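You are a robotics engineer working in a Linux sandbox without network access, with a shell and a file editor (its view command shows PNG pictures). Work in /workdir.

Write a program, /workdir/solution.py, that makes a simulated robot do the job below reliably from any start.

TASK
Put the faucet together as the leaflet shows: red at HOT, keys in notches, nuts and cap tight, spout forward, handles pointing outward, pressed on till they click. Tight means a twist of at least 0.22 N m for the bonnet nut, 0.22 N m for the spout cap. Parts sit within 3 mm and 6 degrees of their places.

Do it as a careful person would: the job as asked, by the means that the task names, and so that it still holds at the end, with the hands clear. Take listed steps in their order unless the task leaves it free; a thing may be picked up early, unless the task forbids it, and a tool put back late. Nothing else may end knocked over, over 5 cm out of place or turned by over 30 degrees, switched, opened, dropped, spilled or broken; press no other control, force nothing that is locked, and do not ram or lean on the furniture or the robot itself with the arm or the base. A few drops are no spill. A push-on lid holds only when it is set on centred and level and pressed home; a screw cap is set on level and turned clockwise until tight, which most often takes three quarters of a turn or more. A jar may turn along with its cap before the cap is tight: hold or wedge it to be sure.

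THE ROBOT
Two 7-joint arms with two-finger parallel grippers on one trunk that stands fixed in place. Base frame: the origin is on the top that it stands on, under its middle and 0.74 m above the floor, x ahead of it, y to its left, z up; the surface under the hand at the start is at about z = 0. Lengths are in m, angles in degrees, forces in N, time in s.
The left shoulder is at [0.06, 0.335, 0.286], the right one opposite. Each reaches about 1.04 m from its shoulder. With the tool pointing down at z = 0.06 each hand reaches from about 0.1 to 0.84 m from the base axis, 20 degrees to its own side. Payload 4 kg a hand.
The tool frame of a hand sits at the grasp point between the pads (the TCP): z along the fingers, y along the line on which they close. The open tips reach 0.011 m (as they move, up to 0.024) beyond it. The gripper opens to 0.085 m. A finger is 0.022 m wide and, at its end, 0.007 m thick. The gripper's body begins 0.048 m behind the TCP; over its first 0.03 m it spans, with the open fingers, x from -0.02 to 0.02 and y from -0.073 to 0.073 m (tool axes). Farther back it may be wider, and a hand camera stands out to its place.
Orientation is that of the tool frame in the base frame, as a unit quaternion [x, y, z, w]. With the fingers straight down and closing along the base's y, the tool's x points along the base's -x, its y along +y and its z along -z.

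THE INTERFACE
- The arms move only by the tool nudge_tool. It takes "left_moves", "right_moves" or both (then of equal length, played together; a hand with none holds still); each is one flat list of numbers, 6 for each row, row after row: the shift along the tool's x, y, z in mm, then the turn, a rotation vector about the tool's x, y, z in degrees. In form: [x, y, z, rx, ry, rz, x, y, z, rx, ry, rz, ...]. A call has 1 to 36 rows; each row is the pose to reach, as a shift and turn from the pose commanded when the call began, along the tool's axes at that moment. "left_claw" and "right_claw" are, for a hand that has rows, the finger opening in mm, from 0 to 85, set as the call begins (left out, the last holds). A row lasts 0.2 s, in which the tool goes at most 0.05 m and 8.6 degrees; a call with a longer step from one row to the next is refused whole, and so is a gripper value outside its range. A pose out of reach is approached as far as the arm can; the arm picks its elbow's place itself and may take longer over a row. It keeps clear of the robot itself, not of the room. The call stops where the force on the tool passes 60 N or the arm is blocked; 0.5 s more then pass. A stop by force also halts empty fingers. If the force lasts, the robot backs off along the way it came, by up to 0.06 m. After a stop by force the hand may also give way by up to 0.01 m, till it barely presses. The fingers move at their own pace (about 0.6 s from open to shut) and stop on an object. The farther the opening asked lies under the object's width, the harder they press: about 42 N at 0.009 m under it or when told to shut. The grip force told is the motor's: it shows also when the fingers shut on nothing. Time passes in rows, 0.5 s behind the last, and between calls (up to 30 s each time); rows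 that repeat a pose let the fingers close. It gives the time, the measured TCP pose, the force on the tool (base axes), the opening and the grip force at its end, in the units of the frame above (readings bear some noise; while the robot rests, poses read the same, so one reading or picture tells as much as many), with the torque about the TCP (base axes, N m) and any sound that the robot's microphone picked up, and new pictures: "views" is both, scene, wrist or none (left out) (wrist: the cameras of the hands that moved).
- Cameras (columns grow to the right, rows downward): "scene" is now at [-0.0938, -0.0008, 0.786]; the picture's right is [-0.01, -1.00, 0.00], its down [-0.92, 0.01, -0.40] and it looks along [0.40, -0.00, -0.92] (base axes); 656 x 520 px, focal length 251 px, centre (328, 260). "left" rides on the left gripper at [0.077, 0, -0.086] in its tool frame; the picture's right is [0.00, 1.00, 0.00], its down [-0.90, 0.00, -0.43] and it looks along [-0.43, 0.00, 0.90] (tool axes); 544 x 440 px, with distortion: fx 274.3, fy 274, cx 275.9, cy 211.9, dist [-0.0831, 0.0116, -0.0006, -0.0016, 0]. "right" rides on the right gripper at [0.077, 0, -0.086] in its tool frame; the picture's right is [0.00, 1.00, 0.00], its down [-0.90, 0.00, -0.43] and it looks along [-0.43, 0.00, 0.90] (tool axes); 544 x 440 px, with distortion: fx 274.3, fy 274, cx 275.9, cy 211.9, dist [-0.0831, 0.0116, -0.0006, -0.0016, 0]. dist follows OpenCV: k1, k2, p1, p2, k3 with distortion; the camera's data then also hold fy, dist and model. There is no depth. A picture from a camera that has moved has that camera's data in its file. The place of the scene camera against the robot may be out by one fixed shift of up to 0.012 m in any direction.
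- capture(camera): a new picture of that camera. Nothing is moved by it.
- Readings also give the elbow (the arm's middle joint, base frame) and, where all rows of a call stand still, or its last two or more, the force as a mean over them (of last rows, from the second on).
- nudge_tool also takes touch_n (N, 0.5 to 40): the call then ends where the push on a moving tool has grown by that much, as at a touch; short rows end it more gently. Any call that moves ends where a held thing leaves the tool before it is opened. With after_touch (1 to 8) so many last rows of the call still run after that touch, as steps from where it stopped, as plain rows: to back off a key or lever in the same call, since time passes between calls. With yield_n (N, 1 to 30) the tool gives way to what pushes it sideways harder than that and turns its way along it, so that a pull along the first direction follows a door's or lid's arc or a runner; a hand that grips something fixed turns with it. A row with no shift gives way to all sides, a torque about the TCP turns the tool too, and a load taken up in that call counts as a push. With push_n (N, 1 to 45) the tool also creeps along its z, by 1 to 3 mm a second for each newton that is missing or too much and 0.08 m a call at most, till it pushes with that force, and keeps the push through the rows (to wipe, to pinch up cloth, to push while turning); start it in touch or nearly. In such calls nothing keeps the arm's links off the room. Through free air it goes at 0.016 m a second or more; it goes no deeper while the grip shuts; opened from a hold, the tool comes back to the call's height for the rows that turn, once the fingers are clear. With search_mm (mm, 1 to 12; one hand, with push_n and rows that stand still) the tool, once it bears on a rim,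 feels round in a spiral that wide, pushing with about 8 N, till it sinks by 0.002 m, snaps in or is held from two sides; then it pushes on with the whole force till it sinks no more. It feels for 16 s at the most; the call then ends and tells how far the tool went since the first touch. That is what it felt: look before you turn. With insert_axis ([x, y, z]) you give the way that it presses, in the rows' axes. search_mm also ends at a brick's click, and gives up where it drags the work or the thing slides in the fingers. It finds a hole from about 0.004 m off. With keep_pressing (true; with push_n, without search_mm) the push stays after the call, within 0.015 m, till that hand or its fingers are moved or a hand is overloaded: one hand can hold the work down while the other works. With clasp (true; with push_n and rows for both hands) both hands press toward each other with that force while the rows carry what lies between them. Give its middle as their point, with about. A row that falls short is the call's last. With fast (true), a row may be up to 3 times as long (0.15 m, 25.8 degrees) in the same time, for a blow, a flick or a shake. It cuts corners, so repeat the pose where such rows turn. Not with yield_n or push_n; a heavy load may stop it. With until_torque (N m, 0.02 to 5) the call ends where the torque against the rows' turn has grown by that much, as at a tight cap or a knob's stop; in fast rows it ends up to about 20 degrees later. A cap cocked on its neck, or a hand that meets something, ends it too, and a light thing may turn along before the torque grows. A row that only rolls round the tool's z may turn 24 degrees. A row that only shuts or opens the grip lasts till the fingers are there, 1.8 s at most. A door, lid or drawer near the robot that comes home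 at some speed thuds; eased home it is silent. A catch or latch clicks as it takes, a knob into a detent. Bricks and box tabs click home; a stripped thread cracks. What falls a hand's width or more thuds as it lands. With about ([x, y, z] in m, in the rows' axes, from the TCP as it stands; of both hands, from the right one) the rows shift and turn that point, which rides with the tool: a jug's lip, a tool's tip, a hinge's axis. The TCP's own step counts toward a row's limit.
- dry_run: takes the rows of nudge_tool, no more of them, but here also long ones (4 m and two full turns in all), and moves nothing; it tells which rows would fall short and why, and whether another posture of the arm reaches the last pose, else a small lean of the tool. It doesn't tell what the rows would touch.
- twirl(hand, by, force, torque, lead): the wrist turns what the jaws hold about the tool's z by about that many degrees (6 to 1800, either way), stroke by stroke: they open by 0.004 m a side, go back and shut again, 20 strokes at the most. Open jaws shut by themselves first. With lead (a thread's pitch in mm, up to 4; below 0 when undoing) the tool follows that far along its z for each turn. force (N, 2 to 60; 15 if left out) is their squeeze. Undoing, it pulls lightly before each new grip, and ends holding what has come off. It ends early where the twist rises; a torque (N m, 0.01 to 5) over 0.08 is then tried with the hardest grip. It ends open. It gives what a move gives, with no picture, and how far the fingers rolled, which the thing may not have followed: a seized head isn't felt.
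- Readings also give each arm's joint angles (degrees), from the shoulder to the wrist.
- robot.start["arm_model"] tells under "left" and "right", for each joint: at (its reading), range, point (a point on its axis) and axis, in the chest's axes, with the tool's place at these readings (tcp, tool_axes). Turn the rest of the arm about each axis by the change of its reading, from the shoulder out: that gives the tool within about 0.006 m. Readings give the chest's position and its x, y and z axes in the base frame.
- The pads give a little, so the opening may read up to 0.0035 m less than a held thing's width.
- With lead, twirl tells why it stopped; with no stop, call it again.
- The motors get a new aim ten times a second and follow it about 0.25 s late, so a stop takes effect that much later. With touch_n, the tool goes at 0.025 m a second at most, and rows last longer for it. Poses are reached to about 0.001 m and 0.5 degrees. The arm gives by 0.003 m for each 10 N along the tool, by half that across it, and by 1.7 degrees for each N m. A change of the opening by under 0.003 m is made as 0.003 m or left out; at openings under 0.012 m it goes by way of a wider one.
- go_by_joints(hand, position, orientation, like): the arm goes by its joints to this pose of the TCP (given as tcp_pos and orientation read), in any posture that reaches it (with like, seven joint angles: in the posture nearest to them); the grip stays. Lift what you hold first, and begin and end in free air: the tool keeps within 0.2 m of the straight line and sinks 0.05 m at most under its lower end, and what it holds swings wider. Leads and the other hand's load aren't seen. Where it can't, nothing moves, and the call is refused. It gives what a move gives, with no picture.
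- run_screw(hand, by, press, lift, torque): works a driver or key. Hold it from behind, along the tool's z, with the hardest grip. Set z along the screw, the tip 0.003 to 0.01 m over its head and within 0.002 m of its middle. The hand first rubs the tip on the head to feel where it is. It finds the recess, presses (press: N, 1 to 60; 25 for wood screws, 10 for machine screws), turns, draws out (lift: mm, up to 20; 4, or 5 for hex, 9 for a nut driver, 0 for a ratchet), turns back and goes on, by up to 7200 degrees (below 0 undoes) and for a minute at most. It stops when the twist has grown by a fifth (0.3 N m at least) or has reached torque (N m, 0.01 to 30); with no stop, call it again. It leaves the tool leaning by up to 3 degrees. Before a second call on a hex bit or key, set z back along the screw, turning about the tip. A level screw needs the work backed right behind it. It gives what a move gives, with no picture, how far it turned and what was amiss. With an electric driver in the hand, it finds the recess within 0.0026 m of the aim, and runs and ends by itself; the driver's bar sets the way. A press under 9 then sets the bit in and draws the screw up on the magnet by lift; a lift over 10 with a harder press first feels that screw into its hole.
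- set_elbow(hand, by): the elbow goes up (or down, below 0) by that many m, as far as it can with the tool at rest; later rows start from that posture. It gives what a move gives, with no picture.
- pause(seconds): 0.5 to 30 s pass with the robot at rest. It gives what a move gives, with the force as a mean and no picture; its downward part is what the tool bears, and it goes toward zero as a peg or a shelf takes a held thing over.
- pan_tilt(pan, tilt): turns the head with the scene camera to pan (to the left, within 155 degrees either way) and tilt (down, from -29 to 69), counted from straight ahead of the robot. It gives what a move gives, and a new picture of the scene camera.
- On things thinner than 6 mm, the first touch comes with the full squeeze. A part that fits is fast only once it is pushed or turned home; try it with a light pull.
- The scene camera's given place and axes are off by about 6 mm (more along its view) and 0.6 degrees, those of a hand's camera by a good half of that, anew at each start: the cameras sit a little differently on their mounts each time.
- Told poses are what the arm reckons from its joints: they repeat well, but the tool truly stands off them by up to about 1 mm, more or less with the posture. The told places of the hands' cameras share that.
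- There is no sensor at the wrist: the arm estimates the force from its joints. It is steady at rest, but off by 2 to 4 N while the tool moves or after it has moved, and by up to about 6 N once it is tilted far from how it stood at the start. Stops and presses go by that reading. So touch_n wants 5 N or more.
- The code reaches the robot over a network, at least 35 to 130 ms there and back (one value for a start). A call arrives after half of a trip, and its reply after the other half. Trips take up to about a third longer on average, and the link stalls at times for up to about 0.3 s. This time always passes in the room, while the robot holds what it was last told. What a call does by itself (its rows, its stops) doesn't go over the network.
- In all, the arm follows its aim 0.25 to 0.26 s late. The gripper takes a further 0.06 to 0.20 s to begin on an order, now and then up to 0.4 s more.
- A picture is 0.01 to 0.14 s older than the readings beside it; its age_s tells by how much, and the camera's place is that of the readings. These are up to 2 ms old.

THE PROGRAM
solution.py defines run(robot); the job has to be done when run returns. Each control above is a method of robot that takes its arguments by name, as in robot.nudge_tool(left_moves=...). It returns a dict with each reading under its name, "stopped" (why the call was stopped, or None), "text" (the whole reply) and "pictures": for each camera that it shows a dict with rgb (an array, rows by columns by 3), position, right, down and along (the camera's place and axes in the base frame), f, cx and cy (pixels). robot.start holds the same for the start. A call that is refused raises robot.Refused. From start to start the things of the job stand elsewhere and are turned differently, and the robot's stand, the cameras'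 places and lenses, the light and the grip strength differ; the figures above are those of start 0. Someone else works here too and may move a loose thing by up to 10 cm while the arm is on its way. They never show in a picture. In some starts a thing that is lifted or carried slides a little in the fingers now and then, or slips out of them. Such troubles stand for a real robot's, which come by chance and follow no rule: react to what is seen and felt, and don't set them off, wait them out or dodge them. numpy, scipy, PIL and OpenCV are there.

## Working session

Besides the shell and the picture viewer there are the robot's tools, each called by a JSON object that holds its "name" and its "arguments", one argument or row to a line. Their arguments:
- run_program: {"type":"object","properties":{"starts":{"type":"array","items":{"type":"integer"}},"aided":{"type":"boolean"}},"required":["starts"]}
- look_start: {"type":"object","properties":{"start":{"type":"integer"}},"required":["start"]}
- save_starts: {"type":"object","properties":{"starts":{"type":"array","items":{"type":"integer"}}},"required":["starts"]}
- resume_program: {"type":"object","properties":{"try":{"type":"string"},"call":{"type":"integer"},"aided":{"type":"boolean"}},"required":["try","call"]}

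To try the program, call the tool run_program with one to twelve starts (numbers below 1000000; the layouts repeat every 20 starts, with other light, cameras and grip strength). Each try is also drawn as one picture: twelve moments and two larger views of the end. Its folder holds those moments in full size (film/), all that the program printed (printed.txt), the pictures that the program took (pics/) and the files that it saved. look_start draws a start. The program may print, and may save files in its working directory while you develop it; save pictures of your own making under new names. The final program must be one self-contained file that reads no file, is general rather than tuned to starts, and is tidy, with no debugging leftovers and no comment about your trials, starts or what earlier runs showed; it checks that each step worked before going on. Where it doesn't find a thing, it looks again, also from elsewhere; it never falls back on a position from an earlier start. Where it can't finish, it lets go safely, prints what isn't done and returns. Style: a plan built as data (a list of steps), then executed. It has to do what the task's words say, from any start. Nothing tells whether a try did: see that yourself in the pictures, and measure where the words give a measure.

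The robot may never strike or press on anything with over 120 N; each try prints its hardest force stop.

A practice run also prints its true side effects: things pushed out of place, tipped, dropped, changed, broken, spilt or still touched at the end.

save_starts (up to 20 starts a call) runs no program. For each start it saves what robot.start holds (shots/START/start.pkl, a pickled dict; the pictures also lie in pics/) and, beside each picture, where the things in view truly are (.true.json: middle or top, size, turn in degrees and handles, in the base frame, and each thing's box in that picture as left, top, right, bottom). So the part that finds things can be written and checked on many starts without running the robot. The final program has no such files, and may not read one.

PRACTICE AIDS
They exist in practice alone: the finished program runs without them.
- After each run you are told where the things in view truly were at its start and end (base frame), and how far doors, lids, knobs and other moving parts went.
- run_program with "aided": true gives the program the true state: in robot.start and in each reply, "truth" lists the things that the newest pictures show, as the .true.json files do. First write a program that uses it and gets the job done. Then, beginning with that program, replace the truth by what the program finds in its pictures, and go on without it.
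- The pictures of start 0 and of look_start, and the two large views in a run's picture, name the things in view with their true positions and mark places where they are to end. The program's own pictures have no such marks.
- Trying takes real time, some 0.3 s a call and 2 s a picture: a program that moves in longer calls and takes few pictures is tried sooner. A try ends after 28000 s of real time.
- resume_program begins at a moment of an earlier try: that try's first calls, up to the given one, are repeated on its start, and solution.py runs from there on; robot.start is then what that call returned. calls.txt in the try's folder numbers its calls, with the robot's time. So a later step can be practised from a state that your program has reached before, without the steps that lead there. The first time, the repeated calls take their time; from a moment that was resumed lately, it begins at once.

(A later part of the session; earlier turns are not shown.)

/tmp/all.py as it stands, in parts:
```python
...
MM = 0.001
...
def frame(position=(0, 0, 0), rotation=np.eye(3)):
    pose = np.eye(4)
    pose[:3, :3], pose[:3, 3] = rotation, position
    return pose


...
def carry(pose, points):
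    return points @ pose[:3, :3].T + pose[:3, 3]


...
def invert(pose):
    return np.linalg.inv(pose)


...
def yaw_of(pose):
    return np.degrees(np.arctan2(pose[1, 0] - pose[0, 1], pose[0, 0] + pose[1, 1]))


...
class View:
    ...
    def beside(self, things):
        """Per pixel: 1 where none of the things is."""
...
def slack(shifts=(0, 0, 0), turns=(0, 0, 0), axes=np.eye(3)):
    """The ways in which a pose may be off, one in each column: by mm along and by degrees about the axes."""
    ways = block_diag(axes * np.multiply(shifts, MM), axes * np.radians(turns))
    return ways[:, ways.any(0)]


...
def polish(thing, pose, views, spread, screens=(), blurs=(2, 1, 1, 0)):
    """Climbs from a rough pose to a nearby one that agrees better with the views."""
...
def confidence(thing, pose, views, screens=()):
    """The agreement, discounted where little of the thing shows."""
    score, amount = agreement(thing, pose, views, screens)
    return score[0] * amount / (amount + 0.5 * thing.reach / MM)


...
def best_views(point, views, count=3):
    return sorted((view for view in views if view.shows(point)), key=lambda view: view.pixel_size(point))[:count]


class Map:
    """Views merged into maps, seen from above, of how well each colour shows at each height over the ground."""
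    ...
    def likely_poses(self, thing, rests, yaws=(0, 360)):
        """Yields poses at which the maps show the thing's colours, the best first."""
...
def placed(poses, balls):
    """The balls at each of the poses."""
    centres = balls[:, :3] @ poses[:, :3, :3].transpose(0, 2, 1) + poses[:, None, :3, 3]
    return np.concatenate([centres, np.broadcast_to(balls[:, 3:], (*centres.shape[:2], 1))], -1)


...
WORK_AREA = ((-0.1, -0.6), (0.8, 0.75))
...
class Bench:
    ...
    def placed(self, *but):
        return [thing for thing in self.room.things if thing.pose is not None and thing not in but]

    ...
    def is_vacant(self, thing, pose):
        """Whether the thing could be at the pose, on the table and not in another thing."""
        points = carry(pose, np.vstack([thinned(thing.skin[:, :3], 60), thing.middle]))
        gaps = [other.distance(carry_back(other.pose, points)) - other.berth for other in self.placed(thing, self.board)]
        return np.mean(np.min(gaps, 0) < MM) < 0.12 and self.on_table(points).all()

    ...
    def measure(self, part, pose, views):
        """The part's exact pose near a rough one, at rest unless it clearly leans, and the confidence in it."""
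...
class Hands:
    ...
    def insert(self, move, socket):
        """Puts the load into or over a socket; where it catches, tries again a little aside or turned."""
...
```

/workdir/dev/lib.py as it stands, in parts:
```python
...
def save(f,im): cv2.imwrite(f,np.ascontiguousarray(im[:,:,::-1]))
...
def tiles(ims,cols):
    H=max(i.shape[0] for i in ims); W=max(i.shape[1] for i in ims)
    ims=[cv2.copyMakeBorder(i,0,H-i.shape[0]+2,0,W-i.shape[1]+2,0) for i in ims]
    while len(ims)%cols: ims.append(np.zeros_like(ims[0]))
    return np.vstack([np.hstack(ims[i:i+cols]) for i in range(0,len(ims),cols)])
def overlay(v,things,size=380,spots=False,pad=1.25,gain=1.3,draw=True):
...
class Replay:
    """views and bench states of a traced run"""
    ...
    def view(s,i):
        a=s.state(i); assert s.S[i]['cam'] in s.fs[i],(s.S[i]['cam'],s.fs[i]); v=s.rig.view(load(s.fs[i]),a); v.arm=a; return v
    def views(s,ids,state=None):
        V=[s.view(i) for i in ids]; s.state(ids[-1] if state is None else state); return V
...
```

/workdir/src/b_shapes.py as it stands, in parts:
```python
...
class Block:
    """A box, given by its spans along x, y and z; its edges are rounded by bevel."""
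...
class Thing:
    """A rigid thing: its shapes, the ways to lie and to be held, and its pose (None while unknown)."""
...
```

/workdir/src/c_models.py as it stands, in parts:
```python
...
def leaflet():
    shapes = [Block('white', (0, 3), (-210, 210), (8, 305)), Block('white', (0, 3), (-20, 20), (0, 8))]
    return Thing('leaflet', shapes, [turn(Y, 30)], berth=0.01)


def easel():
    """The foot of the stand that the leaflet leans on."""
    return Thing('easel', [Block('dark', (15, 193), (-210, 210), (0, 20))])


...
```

```bash
cd /workdir; cat src/i_plan.py src/j_hands.py
```

```text
# ---------------------------------------------------------------- choosing grasps

APPROACH = 0.05  # from how far back the open fingers come in


@dataclass
class Stance:
    """How an arm stands to hold a part at a pose: its tool pose there, its postures before and after."""
    cost: float
    tool: np.ndarray
    opening: float
    rise: float
    backed_off: np.ndarray
    lifted: np.ndarray


@dataclass
class Move:
    """One carrying of a part, from where it is to the target pose."""
    arm: Arm
    grasp: Grasp
    pick: Stance
    place: Stance
    target: np.ndarray
    final: bool

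    @property
    def cost(self):
        return self.grasp.penalty + self.pick.cost + self.place.cost + effort(self.pick.lifted, self.place.lifted) / 8


class Planner:
    """Finds the moves that take one part to its place, by way of the table where one grasp will not do."""

    def __init__(self, bench, part):
        self.bench, self.rig, self.part = bench, bench.rig, part
        self.stances, self.rises, self.least_gap = {}, {}, 0.8 * MM

    def rise(self, pose):
        """How far the part has to be lifted from a pose to be clear of what is round it."""
        key = np.round(carry(pose, np.array([0 * Z, Z])), 3).tobytes() if self.part.round else pose.tobytes()
        if key not in self.rises:
            rises = np.arange(0.03, 0.125, 0.005)
            balls = placed(np.array([shift(z=rise) @ pose for rise in rises]), load_balls(self.part, UPRIGHT))
            gaps = np.minimum(self.bench.room.gaps(balls, [self.part]).min(1), TRAVEL_GAP + MM)
            self.rises[key] = rises[np.argmax(gaps >= gaps.max() - MM / 2)]
        return self.rises[key]

    def stance(self, arm, grasp, pose):
        tool = pose @ grasp.tool
        key = arm, grasp.width, (np.round(tool, 4) + 0.0).tobytes()
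        if key not in self.stances:
            self.stances[key] = self.find_stance(arm, grasp, tool, pose) if tool[2, 2] < -0.35 else None
        return self.stances[key]

    def find_stance(self, arm, grasp, tool, pose):
        def gap(rows, opening, ground=True):
            return self.rig.clearance(arm, joints[rows], opening, [self.part], False, False, ground).min()

        back, up = -APPROACH * tool[:3, 2], self.rise(pose) * Z
        tools = [frame(way) @ tool for way in (0 * Z, back / 3, back, up / 3, up)]
        for twist in TWISTS:
            joints = list(itertools.takewhile(lambda row: row is not None, (arm.posture(t, twist) for t in tools)))
            if len(joints) < len(tools):
                continue
            joints = np.array(joints)
            if np.ptp(joints, axis=0).max() > 45 or gap([0, 3, 4], grasp.width) < self.least_gap:
                continue
            for spare in (0.024, 0.014, 0.008):
                opening = grasp.width + spare
                if gap([0, 1], opening) > self.least_gap and gap([2], opening) > 5 * MM:
                    to_limits = np.min(np.minimum(joints - JOINT_RANGES[:, 0], JOINT_RANGES[:, 1] - joints))
                    cost = (12 * MM / max(gap([0], opening, ground=False) + MM, MM) + 0.024 / spare + abs(twist) / 40
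                            + 3 / (to_limits + 3) + np.degrees(np.arccos(min(-tool[2, 2], 1))) / 40)
                    return Stance(cost, tool, opening, up[2], joints[2], joints[4])
        return None

    def moves(self, source, targets, final=False):
        """The moves from the source pose to one of the targets, the best first."""
        found = []
        for arm, grasp in itertools.product(self.rig.arms, self.part.grasps):
            pick = (grasp.final or not final) and self.stance(arm, grasp, source)
            for target in targets if pick else ():
                lying = self.part.round and abs(target[2, 2]) < 0.5
                for pose in [target @ turn(Z, half - grasp.spin) for half in (0, 180)] if lying else [target]:
                    place = self.stance(arm, grasp, pose)
                    found += [Move(arm, grasp, pick, place, pose, final)] if place else []
        return sorted(found, key=lambda move: move.cost)

    def free_spots(self, near):
        """Places on the table with room for the part and a hand, the handiest first."""
        spots, radius = grid(*[np.arange(low, high, 0.03) for low, high in zip(*WORK_AREA)], [0]), min(self.part.reach, 0.05)
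        spots = spots[self.bench.on_table(spots, radius + 0.06)]
        gaps = self.bench.room.gaps(np.c_[spots + 0.005 * Z, np.full(len(spots), radius + 0.01)], [self.part], False)
        spans = np.array([length((spots - arm.shoulder)[:, :2]) for arm in self.rig.arms])
        costs = length(spots - near) + 2 * np.maximum(np.abs(spans - 0.46).max(0) - 0.14, 0) - 6 * gaps
        chosen = []
        for i in np.argsort(costs):
            if gaps[i] > 0.012 and len(chosen) < 7 and all(length(spots[i] - other) > 0.08 for other in chosen):
                chosen.append(spots[i])
        return chosen

    def table_poses(self, spot, way):
        """The part set down on a spot in one way, turned in all directions that there is room for and that
        have not been tried."""
        way = frame(-carry(way, self.part.middle) * (1, 1, 0)) @ way
        poses = np.array([frame(spot) @ turn(Z, yaw) @ way for yaw in range(0, 360, 30)])
        balls = placed(poses, load_balls(self.part, UPRIGHT))
        return [pose for pose in poses[self.bench.room.gaps(balls, [self.part], table=False).min(1) > 0.012]
                if all(apart(pose, earlier)[0] > 0.02 or apart(pose, earlier)[1] > 20 for earlier in self.part.stops)]

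    def first_move(self, source, goal, spots, stops, ways):
        """The first move toward the goal with so many stops on the spots, each more upright than the last; or None."""
        if not stops:
            spins = range(0, 360, 15) if self.part.round and self.part.key is None else [0]
            return next(iter(self.moves(source, [goal @ turn(Z, spin) for spin in spins], True)), None)
        for spot, way in itertools.product(spots, ways):
            better = [other for other in ways if tilt_of(other) < tilt_of(way) - 20]
            if (stops > 1) != (tilt_of(way) > 45):
                continue
            tried = set()
            for move in self.moves(source, self.table_poses(spot, way)):
                settled = self.bench.at_rest(self.part, move.target)
                key = np.round(settled[:3, 2 if self.part.round and stops > 1 else 0], 1).tobytes()
                if key not in tried and self.first_move(settled, goal, [spot], stops - 1, better):
                    return move
                tried.add(key)
        return None

    def next_move(self, goal, direct=True):
        """The next move toward the goal: with the fewest stops, and with room to spare if there is one."""
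        here = self.part.centre * (1, 1, 0)
        spots = self.free_spots((here + goal[:3, 3] * (1, 1, 0)) / 2) + [here]
        for self.least_gap, most in ((0.8 * MM, 2), (-1.5 * MM, 3)):
            self.stances = {}
            for stops in range(1 - direct, most + 1):
                move = self.first_move(self.part.pose, goal, spots, stops, self.part.set_downs)
                if move:
                    return move
        raise Setback(f'no way to take the {self.part.name} to its place')

    def hold(self, grasps):
        """The best arm, grasp and stance for working on the part where it is."""
        options = [(arm, grasp, stance) for arm in self.rig.arms for grasp in grasps
                   if (stance := self.stance(arm, grasp, self.part.pose))]
        if not options:
            raise Setback(f'no hand can get at the {self.part.name}')
        return min(options, key=lambda o: o[1].penalty + o[2].cost + effort(o[0].joints, o[2].backed_off) / 4)

    def way_down(self, arm):
        """A pose on the table for the part that the arm holds, and the stance for it."""
        grasp = Grasp(UPRIGHT, 0, arm.opening / MM)
        grasp.tool = invert(arm.first_grip)
        spins = [turn(Z, spin) for spin in (range(0, 360, 30) if self.part.round else [0])]
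        for way, spot in itertools.product(self.part.set_downs, self.free_spots(arm.tool[:3, 3] * (1, 1, 0))):
            options = [(pose @ spin, stance) for pose in self.table_poses(spot, way) for spin in spins
                       if (stance := self.stance(arm, grasp, pose @ spin))]
            if options:
                return min(options, key=lambda option: option[1].cost + effort(arm.joints, option[1].lifted) / 4)
        raise Setback(f'no place to put the {self.part.name} down')


# ---------------------------------------------------------------- handling parts

TOUCH = 6  # newtons
TIGHT = 0.4  # newton metres
SEATED = 4 * MM  # how much too high a seated part may seem to be
SEARCH = [0 * X] + [carry(turn(Z, angle), radius * MM * X)
                    for radius, first in ((1.3, 0), (2.5, 30)) for angle in first + np.array([0, 180, 60, 240, 120, 300])]
KEY_SEARCH = (0, 4, -4, 8, -8, 13, -13)


class Hands:
    """Picks parts up, sets them down and works on them. Whatever goes wrong, the hand ends in free air."""

    def __init__(self, bench):
        self.bench, self.rig = bench, bench.rig

    def reach_for(self, part, arm, grasp, stance, opening=None):
        """Brings the fingers to the part, after a last look at it."""
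        self.rig.set_fingers(arm, stance.opening if opening is None else opening)
        self.rig.travel(arm, stance.backed_off)
        self.bench.confirm(part, self.rig.snap(arm))
        tool = part.pose @ grasp.tool
        self.rig.slide(arm, tool @ shift(z=-0.9 * APPROACH))
        self.rig.slide(arm, tool, 4 * MM, touch_n=TOUCH + 1)
        if apart(arm.tool, tool)[0] > 3 * MM:
            self.back_off(arm)
            grasp.penalty += 2
            raise Setback(f'the {arm.name} hand met something on its way to the {part.name}')

    def back_off(self, arm, opening=None):
        if opening is not None:
            self.rig.set_fingers(arm, opening)
        self.rig.slide(arm, arm.aim @ shift(z=-APPROACH), 10 * MM)

    def close_on(self, part, arm, grasp, stance):
        self.reach_for(part, arm, grasp, stance)
        self.rig.set_fingers(arm, 0)
        if abs(arm.opening - grasp.width) > 3.5 * MM:
            self.back_off(arm, stance.opening)
            grasp.penalty += 2
            raise Setback(f'the fingers missed the {part.name}')

    def pick_up(self, part, move):
        arm = move.arm
        self.close_on(part, arm, move.grasp, move.pick)
        arm.grip = arm.first_grip = invert(arm.tool) @ part.pose
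        arm.load, part.pose, part.fitted = part, None, False
        if self.rig.slide(arm, shift(z=move.pick.rise) @ arm.aim, 5 * MM, touch_n=15)['stopped']:
            self.let_go(arm, move.pick)
            raise Setback(f'the {part.name} did not come along')

    def let_go(self, arm, stance):
        arm.load.pose, arm.load = arm.tool @ arm.grip, None
        self.back_off(arm, stance.opening)

    def check_hold(self, arm):
        """Makes sure that the load is still between the fingers."""
        if arm.opening < 4 * MM:
            part, arm.load = arm.load, None
            self.back_off(arm)
            raise Setback(f'the {part.name} has slipped out of the fingers')

    def look_at_load(self, arm):
        self.check_hold(arm)
        view = self.rig.snap(arm)
        self.bench.check_grip(arm, view)
        return view

    def carry_to(self, arm, pose, stride=0.02, **options):
        """Takes the load straight to a pose."""
        self.rig.slide(arm, pose @ invert(arm.grip), stride, **options)
        self.check_hold(arm)

    def set_down(self, arm, target, stance):
        """Puts the load on the table."""
        part = arm.load
        self.rig.travel(arm, stance.lifted)
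        self.look_at_load(arm)
        self.carry_to(arm, shift(z=0.02) @ target)
        self.carry_to(arm, shift(z=-1.5 * MM) @ target, 3 * MM, touch_n=TOUCH)
        self.let_go(arm, stance)
        part.pose = self.bench.at_rest(part, part.pose)
        part.stops.append(target)

    def lower(self, arm, target, entry):
        """Lowers the load onto the target pose, past a mouth that is entry higher; returns how high it is left."""
        part, levels = arm.load, [(-1.5 * MM, TOUCH)]
        if not part.round and entry > 0.02:
            levels = [(entry - 8 * MM, TOUCH), (entry / 2 - 4 * MM, 2 * TOUCH), (-1.5 * MM, 2 * TOUCH)]
        for level, force in levels:
            self.carry_to(arm, shift(z=level) @ target, 3.5 * MM, touch_n=force)
            if not part.round:
                self.look_at_load(arm)
            height = (arm.tool @ arm.grip - target)[2, 3]
            if height > entry - SEATED:
                break
        return height

    def insert(self, move, socket):
        """Puts the load into or over a socket; where it catches, tries again a little aside or turned."""
        arm, part, place = move.arm, move.arm.load, invert(self.bench.body.pose) @ move.target
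        entry, offsets, spins = socket.skin[:, 2].max() - place[2, 3], list(SEARCH), list(KEY_SEARCH)
        self.rig.travel(arm, move.place.lifted)
        while offsets and spins:
            body_pose = self.bench.locate_socket(socket, arm, self.look_at_load(arm))
            target = frame(offsets[0]) @ body_pose @ place @ turn(Z, spins[0])
            self.carry_to(arm, shift(z=move.place.rise - 8 * MM) @ target)
            height = self.lower(arm, target, entry)
            if height < SEATED:
                self.let_go(arm, move.place)
                return
            (spins if part.key and height < entry / 2 else offsets).pop(0)
            self.rig.slide(arm, shift(z=move.place.rise - height) @ arm.aim, 8 * MM)
        raise Setback(f'the {part.name} does not go on')

    def unload(self, arm):
        """Frees a hand of what it may still hold."""
        self.rig.set_fingers(arm, 0)
        if arm.opening < 4 * MM:
            arm.load = None
        else:
            self.set_down(arm, *Planner(self.bench, arm.load).way_down(arm))

    def screw(self, part):
        """Turns the part clockwise until it is tight."""
        grasps = [grasp for grasp in part.grasps if grasp.final]
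        arm, grasp, stance = Planner(self.bench, part).hold(grasps)
        self.reach_for(part, arm, grasp, stance)
        for _ in range(3):
            reply = self.rig.note(self.rig.robot.twirl(hand=arm.name, by=1200, torque=TIGHT, lead=1.5))
            if reply['stopped']:
                break
        self.back_off(arm)
        if 'torque' not in (reply['stopped'] or ''):
            raise Setback(f'the {part.name} does not get tight')

    def press(self, part):
        """Presses on the part's top with shut fingers until it clicks."""
        grasps = [Grasp(shift(z=part.skin[:, 2].max()), spin, 0, bite=-1.5) for spin in range(0, 360, 30)]
        arm, grasp, stance = Planner(self.bench, part).hold(grasps)
        self.reach_for(part, arm, grasp, stance, opening=0)
        for force in (20, 30, 40):
            if 'snap' not in self.rig.sounds:
                self.rig.nudge(arm, [arm.aim] * 10, push_n=force)
        self.back_off(arm)
        if 'snap' not in self.rig.sounds:
            raise Setback(f'the {part.name} does not click')

    def swivel(self, part, angle):
        """Turns a fitted part about its axis."""
        arm, grasp, stance = Planner(self.bench, part).hold([grasp for grasp in part.grasps if grasp.final])
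        self.close_on(part, arm, grasp, stance)
        grip, shares = invert(part.pose) @ arm.aim, np.linspace(0, 1, 3 + int(abs(angle) / 6))[1:]
        self.rig.nudge(arm, [part.pose @ turn(Z, share * angle) @ grip for share in shares], touch_n=20)
        part.pose = arm.tool @ invert(grip)
        self.back_off(arm, stance.opening)
```

```bash
cd /workdir; cat src/k_job.py; cat dev/trace.py dev/lib.py dev/build.py dev/ed.py; cat /tmp/t22.py
```

```text
# ---------------------------------------------------------------- the job

ATTEMPTS = 7


class Job:
    """Carries out steps. Each action first looks at how things are, so it can be repeated after a setback."""

    def __init__(self, robot):
        parts = [spout(), handle('red'), handle('blue'), cartridge('red'), cartridge('blue'), cap(), nut(), nut(),
                 ring(), diverter()]
        self.bench = Bench(robot, parts)
        self.rig, self.hands, self.done = self.bench.rig, Hands(self.bench), {}

    def place(self, step):
        return self.bench.body.pose @ shift(0, step.socket.middle[1], step.height * MM) @ turn(Z, step.yaw or 0)

    def part(self, step):
        """Of the parts with the step's name, the one nearest to its place."""
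        named = [part for part in self.bench.parts if part.name == step.part and part.pose is not None]
        named = [part for part in named if self.done.get(part, step.socket) is step.socket]
        if not named:
            raise Setback(f'the {step.part} is not in sight')
        return min(named, key=lambda part: apart(part.pose, self.place(step))[0])

    def misturn(self, part, step):
        return 0 if step.yaw is None else wrapped(yaw_of(self.place(step)) - yaw_of(part.pose))

    def is_in_place(self, part, step):
        offset = (part.pose - self.place(step))[:3, 3]
        return (length(offset[:2]) < 4 * MM and offset[2] < SEATED and tilt_of(part.pose) < 6
                and abs(self.misturn(part, step)) < step.leeway)

    def fit(self, step):
        """Takes the part to its place."""
        for _ in range(7):
            part = self.part(step)
            key_seen = self.bench.inspect(part)
            part.fitted = self.is_in_place(part, step)
            if part.fitted:
                return
            move = Planner(self.bench, part).next_move(shift(z=step.drop * MM) @ self.place(step), key_seen)
            self.hands.pick_up(part, move)
            if move.final:
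                self.hands.insert(move, step.socket)
                part.pose, part.fitted = shift(z=-step.drop * MM) @ move.target, True
            else:
                self.hands.set_down(move.arm, move.target, move.place)
        raise Setback(f'the {step.part} does not stay in its place')

    def screw(self, step):
        self.hands.screw(self.part(step))

    def press(self, step):
        self.hands.press(self.part(step))

    def aim(self, step):
        """Swivels the part until it points the right way."""
        part = self.part(step)
        for _ in range(3):
            self.bench.inspect(part)
            if abs(self.misturn(part, step)) < step.leeway:
                return
            self.hands.swivel(part, self.misturn(part, step))
        raise Setback(f'the {step.part} does not point the right way')

    def survey(self, _):
        self.bench.survey()

    def clear(self, _=None):
        """Frees both hands and raises them."""
        for arm in sorted(self.rig.arms, key=lambda arm: (arm.load is None, -arm.tool[2, 3])):
            if arm.load:
                self.hands.unload(arm)
            self.rig.park(arm)

    def recover(self):
        """Starts afresh: with free hands and a new look at where the loose parts are."""
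        lowest = min(self.rig.arms, key=lambda arm: arm.tool[2, 3]).tool[:3, 3]
        self.clear()
        if len(self.bench.body_poses) == len(self.rig.arms):
            self.bench.search_again(lowest)

    def carry_out(self, step):
        self.rig.sounds = ''
        for attempt in range(ATTEMPTS):
            try:
                if attempt:
                    self.recover()
                for action in step.actions:
                    action(self, step)
            except Setback as setback:
                print(f'{step.words}: {setback}')
            else:
                if step.part:
                    self.done[self.part(step)] = step.socket
                return True
        return False


@dataclass
class Step:
    """One step of the leaflet. The part's foot is to be at height (mm) on the socket, its x turned by yaw from the
    body's to within leeway; it is let go drop (mm) higher."""
    words: str
    actions: tuple
    part: str = None
    socket: Thing = None
    height: float = 0
    yaw: float = None
    leeway: float = 4
    drop: float = 0


PLAN = [
    Step('find the faucet and its parts', (Job.survey,)),
    Step('red cartridge into HOT, key in the notch', (Job.fit,), 'red cartridge', HOT_SEAT, 72, -90, 12),
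    Step('blue cartridge into COLD, key in the notch', (Job.fit,), 'blue cartridge', COLD_SEAT, 72, 90, 12),
    Step('bonnet nut tight at HOT', (Job.fit, Job.screw), 'bonnet nut', HOT_SEAT, 92),
    Step('bonnet nut tight at COLD', (Job.fit, Job.screw), 'bonnet nut', COLD_SEAT, 92),
    Step('diverter into the post', (Job.fit,), 'diverter', POST, 114),
    Step('bearing ring over the post', (Job.fit,), 'bearing ring', POST, 72, drop=16),
    Step('spout over the post', (Job.fit,), 'spout', POST, 80, yaw=183, leeway=20),
    Step('spout cap tight', (Job.fit, Job.screw), 'spout cap', POST, 134),
    Step('spout forward', (Job.aim,), 'spout', POST, 80, yaw=180, leeway=3),
    Step('red handle clicked on at HOT, outward', (Job.fit, Job.press), 'red handle', HOT_STEM, 114.7, yaw=90),
    Step('blue handle clicked on at COLD, outward', (Job.fit, Job.press), 'blue handle', COLD_STEM, 114.7, yaw=-90),
    Step('hands clear', (Job.clear,)),
]


def run(robot):
    job = Job(robot)
    for index, step in enumerate(PLAN):
        if not job.carry_out(step):
            job.carry_out(PLAN[-1])
            print('Not done:', '; '.join(left.words for left in PLAN[index:-1] or [step]))
            return
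    print('The faucet is put together.')
# ---- development tracing (not part of the final program)
import functools, pickle, resource, time
np.set_printoptions(precision=1, suppress=True, linewidth=200)
class _T: w0 = time.time(); spent = {}; t = 0; truth = {}; log = open('trace.txt', 'w'); n = 0; job = None; views = []
def _say(*a):
    print(f'{_T.t:6.1f} #{_T.n}', *a, file=_T.log, flush=True)
class _Robot:
    def __init__(s, r): s.r = r; s.start = r.start; s.Refused = r.Refused; s.see(r.start)
    def see(s, reply):
        seen = {}
        for t in reply.get('truth') or []: seen.setdefault(t['name'], []).append(t)
        if reply.get('pictures'): _T.truth = seen
    def __getattr__(s, name):
        def call(**kw):
            w, t = time.time(), _T.t
            try: reply = getattr(s.r, name)(**kw)
            except s.r.Refused as e:
                _say('REFUSED', name, e); raise
            _T.n += 1; _T.t = reply.get('time_s', _T.t); s.see(reply)
            _T.spent[name] = _T.spent.get(name, 0) + np.array([1, time.time() - w, _T.t - t])
            if reply.get('stopped') or reply.get('heard') or name == 'twirl':
                _say('   ', name, str(reply.get('stopped'))[:70].replace('the force on the tool changed by as mu', 'touch'), reply.get('heard') or '', reply.get('fingers rolled', ''), *[reply.get(h + '_force') for h in ('left', 'right') if h + '_moves' in kw])
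            return reply
        return call
def _err(part, pose):
    n = {'red handle': 'hot handle', 'blue handle': 'cold handle', 'diverter': 'diverter valve'}.get(part.name, part.name)
    if pose is None or n not in _T.truth: return ''
    c = carry(pose, part.middle); t = min(_T.truth[n], key=lambda t: length(np.array(t['centre']) - c))
    yaw = t['yaw'] + (90 if 'body' in n else 180 if 'handle' in n else -90 if n == 'spout' else 0)
    return f"err{(c - t['centre']) * 1000} tilt {tilt_of(pose):.0f}/{t['tilt']}" + ('' if part.round and not part.key else f' yaw {wrapped(yaw_of(pose) - yaw):.1f}')
def _wrap(cls, name, after):
    f = getattr(cls, name)
    @functools.wraps(f)
    def g(*a, **k):
        r = f(*a, **k); after(r, *a); return r
    setattr(cls, name, g)
def _state(b):
    return dict(poses=[t.pose for t in b.room.things], fitted=[t.fitted for t in b.room.things], walls=b.room.walls, table=b.table and (b.table.shapes[0].centre, b.table.shapes[0].half, b.table.pose),
                cams={n: (c.error, c.table_tone) for n, c in (('left', b.rig.arms[0].camera), ('right', b.rig.arms[1].camera), ('scene', b.rig.head))},
                arms=[(a.tool, a.joints, a.opening, a.load and b.parts.index(a.load), a.grip) for a in b.rig.arms], body_poses={a.name: p for a, p in b.body_poses.items()}, truth=_T.truth, n=_T.n)
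def _viewed(v, rig, picture, arm=None):
    if _T.job:
        v.index = len(_T.views); _T.views.append(dict(cam=arm.name if arm else 'scene', **_state(_T.job.bench)))
_wrap(Rig, 'view', _viewed)
def _v(v): return f'v{getattr(v, "index", -1)}'
_last = {}
_wrap(Bench, 'measure', lambda r, b, p, pose, views: _last.update(score=r[0], views=views))
_wrap(Bench, 'inspect', lambda r, b, p: _say('  inspect', p.name, *map(_v, _last['views']), f"{_last['score']:.2f}", 'at', p.pose[:3, 3] * 1000, f'tilt {tilt_of(p.pose):.0f}', '' if r else 'NOKEY', _err(p, p.pose)))
_wrap(Bench, 'confirm', lambda r, b, p, v: _say('  confirm', _v(v), f'{agreement(p, p.pose, [v], b.screens(p))[0][0]:.2f}', _err(p, p.pose)))
_wrap(Bench, 'locate_socket', lambda r, b, s, a, v: _say('  socket', (r - b.body_poses[a])[:3, 3] * 1000, f'{agreement(b.body, r, [v], [t for t in b.parts if t.pose is not None])[0][0]:.2f}', _err(b.body, r)))
_wrap(Bench, 'find_parts', lambda r, b, *a: _say('  found; missing', [p.name for p in b.missing()], len(b.views), 'views'))
_wrap(Planner, 'next_move', lambda m, p, *a: _say('  move', m.arm.name, 'final' if m.final else f'to {m.target[:3, 3] * 1000} tilt {tilt_of(m.target):.0f}', f'cost {m.cost:.1f} lean {tilt_of(m.pick.tool @ DOWN):.0f}>{tilt_of(m.place.tool @ DOWN):.0f} open {m.pick.opening * 1000:.0f}'))
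_wrap(Hands, 'lower', lambda r, *a: _say(f'  lowered {r * 1000:.1f}'))
_wrap(Hands, 'close_on', lambda r, h, p, a, g, s: _say('  closed', f'{a.opening * 1000:.1f}/{g.width * 1000:.1f}'))
_cg = Bench.check_grip
def _check(b, arm, v):
    old = arm.grip; _cg(b, arm, v); p = arm.load; pose = arm.tool @ arm.grip
    _say('  grip', _v(v), f'{confidence(p, pose, [v], b.screens(p)):.2f} z {pose[2, 3] * 1000:.1f} moved', difference(arm.grip, old) * [1e3, 1e3, 1e3, 57, 57, 57], _err(p, pose))
Bench.check_grip = _check
_co = Job.carry_out
def _carry(job, step):
    _T.job = job; _say(step.words.upper(), f'[wall {time.time() - _T.w0:.0f} cpu {time.process_time():.0f} rss {resource.getrusage(0).ru_maxrss // 1024}]'); r = _co(job, step)
    pickle.dump(_T.views, open('views.pkl', 'wb')); return r
Job.carry_out = _carry
_si = Setback.__init__
def _setback(s, *a): _si(s, *a); _say('SETBACK', *a)
Setback.__init__ = _setback
_run = run
def run(robot):
    try: _run(_Robot(robot))
    finally: pickle.dump(_T.views, open('views.pkl', 'wb')); _say('END', f'wall {time.time() - _T.w0:.0f} cpu {time.process_time():.0f}', {k: v.round().tolist() for k, v in _T.spent.items()})
import glob,json,pickle,os,sys,time
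os.environ["OMP_NUM_THREADS"]=os.environ["OPENBLAS_NUM_THREADS"]="1"
_src=''.join(open(f).read() for f in sorted(glob.glob('/workdir/src/*.py')))
exec(compile(_src,'/tmp/all.py','exec')); open('/tmp/all.py','w').write(_src)
np.set_printoptions(precision=2,suppress=True,linewidth=200)
def load(png):
    d=json.load(open(png[:-4]+'.json')); d['rgb']=cv2.imread(png)[:,:,::-1].copy(); d['file']=png; return d
def save(f,im): cv2.imwrite(f,np.ascontiguousarray(im[:,:,::-1]))
def truth(s):
    T={}
    for c in ('scene','left','right'):
        for t in json.load(open(f'/workdir/shots/{s}/pics/000_{c}.true.json'))['things']: T[(t['name'],tuple(t['centre']))]=t
    return list(T.values())
def tiles(ims,cols):
    H=max(i.shape[0] for i in ims); W=max(i.shape[1] for i in ims)
    ims=[cv2.copyMakeBorder(i,0,H-i.shape[0]+2,0,W-i.shape[1]+2,0) for i in ims]
    while len(ims)%cols: ims.append(np.zeros_like(ims[0]))
    return np.vstack([np.hstack(ims[i:i+cols]) for i in range(0,len(ims),cols)])
def overlay(v,things,size=380,spots=False,pad=1.25,gain=1.3,draw=True):
    if not isinstance(things,list): things=[things]
    t=things[0]; uv=v.project(carry(t.pose,t.skin[::7,:3])); lo,hi=uv.min(0),uv.max(0); c=(lo+hi)/2; w=max(hi-lo)*pad+6; s=size/w
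    M=np.array([[s,0,size/2-s*c[0]],[0,s,size/2-s*c[1]]]); im=cv2.warpAffine(v.rgb,M,(size,size),flags=cv2.INTER_CUBIC)
    im=np.clip(im*float(gain),0,255).astype(np.uint8)
    if draw:
      for t in things:
        e,sp,col=t.seen_from(v.eye,t.pose,400)
        for p in (v.project(e[:,:3])-c)*s+size/2: cv2.circle(im,tuple(np.round(np.clip(p,-9999,9999)*16).astype(int)),10,(0,255,0),-1,cv2.LINE_AA,4)
        if spots:
            for p in (v.project(sp)-c)*s+size/2: cv2.circle(im,tuple(np.round(p).astype(int)),1,(255,0,255),-1)
    return im
def make(name):
    return {'red cartridge':lambda:cartridge('red'),'blue cartridge':lambda:cartridge('blue'),'diverter valve':diverter,'bearing ring':ring,'spout':spout,'bonnet nut':nut,'hot handle':lambda:handle('red'),'cold handle':lambda:handle('blue'),'spout cap':cap,'leaflet':leaflet,'faucet parts board':board,'faucet body':body}[name]()
def true_pose(t,th):
    n=t['name']; yaw=t['yaw']+(90 if n in('leaflet','faucet parts board','faucet body') else 180 if 'handle' in n else -90 if n=='spout' else 0)
    if n=='leaflet': return frame([*t['centre'][:2],0])@turn(Z,yaw)@shift(-.101)@th.rests[0]
    return frame(t['centre'])@turn(Z,yaw)@frame(-th.middle)
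def world(s):
    out=[]
    for t in truth(s):
        th=make(t['name']); th.pose=true_pose(t,th); th.true=t; out.append(th)
    return out
RUNS={int(d.split('start')[1]):d for d in sorted(glob.glob('/workdir/runs/01[123]_start*')) if os.path.exists(d+'/log.pkl')}
def dataset(s,cal=True):
    """views (with .tag,.cam) of a collected run, truth world, cameras"""
    d=RUNS[s]; log=pickle.load(open(d+'/log.pkl','rb')); fs=[f for f in sorted(glob.glob(d+'/pics/*.png')) if not os.path.basename(f).startswith('000')]
    arms=[Arm('left',1),Arm('right',-1)]; cams={'left':arms[0].camera,'right':arms[1].camera,'scene':Camera()}; V=[]
    for f,l in zip(fs,log):
        for a,(t,j,o) in zip(arms,l['arms']): a.tool,a.joints,a.opening=t,j,o
        v=View(load(f),cams[l['cam']],np.vstack([a.balls(wrist=a.name!=l['cam']) for a in arms])); v.tag,v.cam,v.file=l['tag'],l['cam'],f; V.append(v)
    if cal and os.path.exists(d+'/cal.pkl'):
        for k,e in pickle.load(open(d+'/cal.pkl','rb')).items(): cams[k].error=e
    return V,world(s%20),cams
def named(W,n): return [t for t in W if t.name==n][0]
class _Fake:
    def __init__(s): s.start=pickle.load(open('/workdir/shots/0/start.pkl','rb'))
class Replay:
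    """views and bench states of a traced run"""
    def __init__(s,d):
        s.d=glob.glob(f'/workdir/runs/{d}')[-1]; s.S=pickle.load(open(s.d+'/views.pkl','rb'))
        s.fs=[f for f in sorted(glob.glob(s.d+'/pics/*.png'),key=lambda f:int(os.path.basename(f).split('_')[0])) if not os.path.basename(f).startswith('000')]
        s.job=Job(_Fake()); s.b=s.job.bench; s.rig=s.b.rig; s.arms={a.name:a for a in s.rig.arms}
    def state(s,i):
        S=s.S[i]; b=s.b
        for t,p,f in zip(b.room.things,S['poses'],S['fitted']): t.pose,t.fitted=p,f
        b.room.walls=S['walls']; b.body_poses={s.arms[n]:p for n,p in S['body_poses'].items()}
        if S['table']:
            c,h,p=S['table']; b.table=Thing('table',[Block('table',*np.c_[c-h,c+h]/MM)]); b.table.pose=p
        for n,c in (('left',s.rig.arms[0].camera),('right',s.rig.arms[1].camera),('scene',s.rig.head)): c.error,c.table_tone=S['cams'][n]
        for a,(t,j,o,l,g) in zip(s.rig.arms,S['arms']): a.tool,a.aim,a.joints,a.opening,a.load,a.grip=t,t,j,o,None if l is None else b.parts[l],g
        return s.arms.get(S['cam'])
    def view(s,i):
        a=s.state(i); assert s.S[i]['cam'] in s.fs[i],(s.S[i]['cam'],s.fs[i]); v=s.rig.view(load(s.fs[i]),a); v.arm=a; return v
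    def views(s,ids,state=None):
        V=[s.view(i) for i in ids]; s.state(ids[-1] if state is None else state); return V
    def part(s,n): return [p for p in s.b.parts if p.name.startswith(n)][0]
def held(R,i,size=300,pad=1.6,draw=True,nxt=False):
    g=R.S[i+1]['arms'] if nxt else None
    v=R.view(i); a=v.arm; t=a.load; t.pose=a.tool@(g[a.name=='right'][4] if nxt else a.grip)
    im=overlay(v,[t],size,pad=pad,draw=False)
    uv=v.project(carry(t.pose,t.skin[::7,:3])); lo,hi=uv.min(0),uv.max(0); c=(lo+hi)/2; s=size/(max(hi-lo)*pad+6)
    if draw:
        for p in (v.project(showing(t,t.pose,v,R.b.screens(t),400)[0][:,:3])-c)*s+size/2: cv2.circle(im,tuple(np.round(p*16).astype(int)),9,(0,255,0),-1,cv2.LINE_AA,4)
    cv2.putText(im,str(i),(3,14),0,.5,(255,255,0)); t.pose=None; return im
import sys,glob
s=''.join(open(f).read() for f in sorted(glob.glob('/workdir/src/*.py')))
for f in sys.argv[1:]: s+='\n\n'+open(f).read()
open('/workdir/solution.py','w').write(s.rstrip()+'\n'); compile(s,'solution.py','exec'); print(len(s.split('\n')),'lines')
def sub(f,a,b):
    f='/workdir/src/'+[n for n in __import__('os').listdir('/workdir/src') if n.startswith(f)][0]
    s=open(f).read(); assert s.count(a)==1,(f,a,s.count(a)); open(f,'w').write(s.replace(a,b))
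def between(f,a,b,new):
    """replace from a up to (not including) b; b None = end"""
    f='/workdir/src/'+[n for n in __import__('os').listdir('/workdir/src') if n.startswith(f)][0]
    s=open(f).read(); assert s.count(a)==1,(f,a,s.count(a)); i=s.index(a); j=len(s) if b is None else s.index(b,i+1); open(f,'w').write(s[:i]+new+s[j:])
import sys,resource; sys.path.insert(0,'/workdir/dev')
from lib import *
import cProfile,pstats
R=Replay('015_start0'); b=R.b; V=R.views(list(range(0,11)),25); b.views=V
b.easel.pose=b.leaflet.pose@invert(b.leaflet.rests[0])
for p in b.parts: p.pose=None
og=Bench.guess
def g(s,part,chart,any_rest):
    t0=time.time(); G=og(s,part,chart,any_rest); print(part.name,any_rest,round(time.time()-t0,1),[(round(float(a),2),*(carry(p,part.middle)[:2]*1000).round().astype(int).tolist(),round(tilt_of(p))) for a,p in sorted(G,key=lambda g:-g[0])[:4]]); return G
Bench.guess=g
pr=cProfile.Profile(); pr.enable(); b.identify(); pr.disable()
print([p.name for p in b.missing()],time.process_time(),resource.getrusage(0).ru_maxrss//1024)
pstats.Stats(pr).sort_stats('tottime').print_stats(12)
```

```bash
cd /workdir; python3 /tmp/t22.py 2>&1 | head -70
```

```text
spout False 3.6 [(0.46, 252, 282, 0), (0.45, 256, 287, 0), (0.41, 249, 277, 0), (0.23, 258, 292, 0)]
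red handle False 3.9 [(0.65, 367, 141, 0), (0.52, 413, 122, 0), (0.48, 387, 115, 0), (0.45, 414, 158, 0)]
blue handle False 1.4 [(0.28, 204, 147, 0), (0.28, 197, 150, 0), (0.28, 165, 126, 0), (0.27, 168, 135, 0)]
red cartridge False 2.4 [(0.61, 166, -232, 0), (0.42, 190, 123, 0), (0.23, 392, 140, 0), (0.17, 394, 211, 0)]
blue cartridge False 1.0 [(0.61, 190, 123, 0), (0.61, 190, 123, 0), (0.47, 166, -232, 0), (0.1, 337, 74, 0)]
spout cap False 0.9 [(0.68, 261, 49, 0), (0.39, 101, 140, 0), (0.22, 338, 137, 0), (0.16, 331, 296, 0)]
bonnet nut False 0.9 [(0.67, 323, 66, 0), (0.6, 377, 74, 0), (0.59, 259, 48, 0), (0.37, 101, 144, 0)]
bearing ring False 0.5 [(0.69, 169, -29, 0), (0.69, 169, -29, 0), (0.52, 169, -25, 0), (0.21, 80, -599, 0)]
diverter False 0.9 [(0.3, 328, 140, 0), (0.24, 379, 88, 0), (0.22, 109, 133, 0), (0.16, 365, 284, 0)]
spout True 7.2 [(0.55, 261, 302, 14), (0.54, 261, 302, 14), (0.5, 260, 295, 14), (0.46, 252, 282, 0)]
blue handle True 6.1 [(0.4, 202, 321, 168), (0.34, 198, 323, 177), (0.31, 226, 308, 0), (0.29, 228, 307, 0)]
diverter True 2.3 [(0.21, 99, 145, 90), (0.2, 92, -6, 0), (0.17, 84, 160, 90), (0.16, 92, 171, 90)]
blue handle True 4.6 [(0.27, 99, 161, 177), (0.26, 98, 160, 177), (0.26, 87, -576, 0), (0.24, 103, 166, 0)]
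diverter True 3.2 [(0.48, 61, 6, 82), (0.4, 56, 8, 90), (0.26, 65, 3, 90), (0.24, 64, 5, 90)]
['blue handle', 'diverter'] 41.404332592 379
         7984317 function calls (7983180 primitive calls) in 39.627 seconds

   Ordered by: internal time
   List reduced from 313 to 12 due to restriction <12>

   ncalls  tottime  percall  cumtime  percall filename:lineno(function)
    11741    5.873    0.001    8.234    0.001 /tmp/all.py:444(project)
   100821    3.856    0.000    8.536    0.000 /tmp/all.py:170(distance)
      617    2.712    0.004   23.736    0.038 /tmp/all.py:611(agreement)
    64294    2.325    0.000    2.325    0.000 /tmp/all.py:49(carry_back)
   232633    2.241    0.000    2.241    0.000 {method 'reduce' of 'numpy.ufunc' objects}
     5774    2.088    0.000    2.088    0.000 {remap}
    23665    1.883    0.000   12.790    0.001 /tmp/all.py:244(hides)
   177992    1.793    0.000   12.412    0.000 {built-in method builtins.sum}
   387781    1.732    0.000    1.732    0.000 {built-in method numpy._core._multiarray_umath.c_einsum}
     4080    1.136    0.000    4.649    0.001 /tmp/all.py:454(shows)
   176317    1.031    0.000    3.246    0.000 /tmp/all.py:107(outside)
   569908    1.022    0.000    1.022    0.000 /tmp/all.py:110(<genexpr>)
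```

```bash
cd /workdir; cat > /tmp/t23.py <<'E'
import sys,resource; sys.path.insert(0,'/workdir/dev')
from lib import *
R=Replay('015_start0'); b=R.b; V=R.views(list(range(0,11)),25); b.views=V
b.easel.pose=b.leaflet.pose@invert(b.leaflet.rests[0])
for p in b.parts: print(p.name, None if p.pose is None else p.centre*1000)
part=R.part('blue handle'); part.pose=None; R.part('div').pose=None
masks = [view.beside(b.placed(b.board)) * (1 - view.beside([b.table])) for view in b.views]
chart=Map([part], b.views, masks, WORK_AREA, 3.5 * MM, b.ground)
screens=b.screens(part)
ims=[]
for k,rest in enumerate(part.rests):
    for rough in itertools.islice(filter(lambda p:b.is_vacant(part,p),chart.likely_poses(part,[rest])),6):
        c=carry(rough,part.middle); views=best_views(c,b.views)
        pose = polish(part, rough, views, slack((6, 6, 0), (0, 0, 10)), screens)
        s=confidence(part,pose,views,screens)
        print(k,(c*1000).round(),round(yaw_of(rough@invert(rest))),round(s,2), round(b.measure(part,pose,views)[0],2) if s>.2 else '')
c=np.array([.1,.167,.01])
t=Thing('x',[Block('white',(-50,50),(-50,50),(0,10))]); t.pose=frame(c)
save('/tmp/o.png',tiles([overlay(v,t,380,draw=False) for v in best_views(c,b.views,6)],3))
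E
python3 /tmp/t23.py
```

```text
spout [260.63 301.84  30.52]
red handle [366.97 140.84  26.25]
blue handle None
red cartridge [ 166.36 -231.82   30.15]
blue cartridge [190.39 123.02  39.15]
spout cap [260.87  48.5   26.  ]
bonnet nut [323.18  65.96  21.  ]
bonnet nut [376.85  74.38  21.  ]
bearing ring [169.25 -28.76  12.85]
diverter [81.15 -5.06 19.03]
0 [  89. -576.   17.] 41 0.26 0.17
0 [  93. -565.   17.] -132 0.15 
0 [ 96. 163.  17.] 93 0.24 0.21
0 [ -90. -247.   17.] 104 0.13 
0 [ -93. -268.   17.] -111 0.07 
0 [ -90. -264.   17.] 93 0.09 
1 [  96. -579.   13.] -142 0.17 
1 [ 82. 166.  13.] 93 0.29 0.3
1 [103. 177.  13.] -101 0.27 0.26
1 [  75. -565.   13.] 41 0.17 
1 [114. 138.  13.] -39 0.08 
1 [  89. -565.   13.] 52 0.16 
2 [103. 166.  13.] 93 0.54 0.52
2 [  96. -579.   13.] 52 0.16 
2 [  79. -562.   13.] -132 0.25 0.3
2 [  93. -555.   13.] -122 0.3 0.31
2 [ 107. -569.   13.] 41 0.12 
2 [ 89. 166.  13.] -59 0.24 0.22
3 [ 89. 163.  16.] -80 0.29 0.29
3 [ 107. -551.   16.] 52 0.08 
3 [  89. -576.   16.] 41 0.11 
3 [  93. -565.   16.] -122 0.25 0.3
3 [ 89. -12.  16.] -39 0.1 
3 [ 93. 180.  16.] 83 0.16 
```

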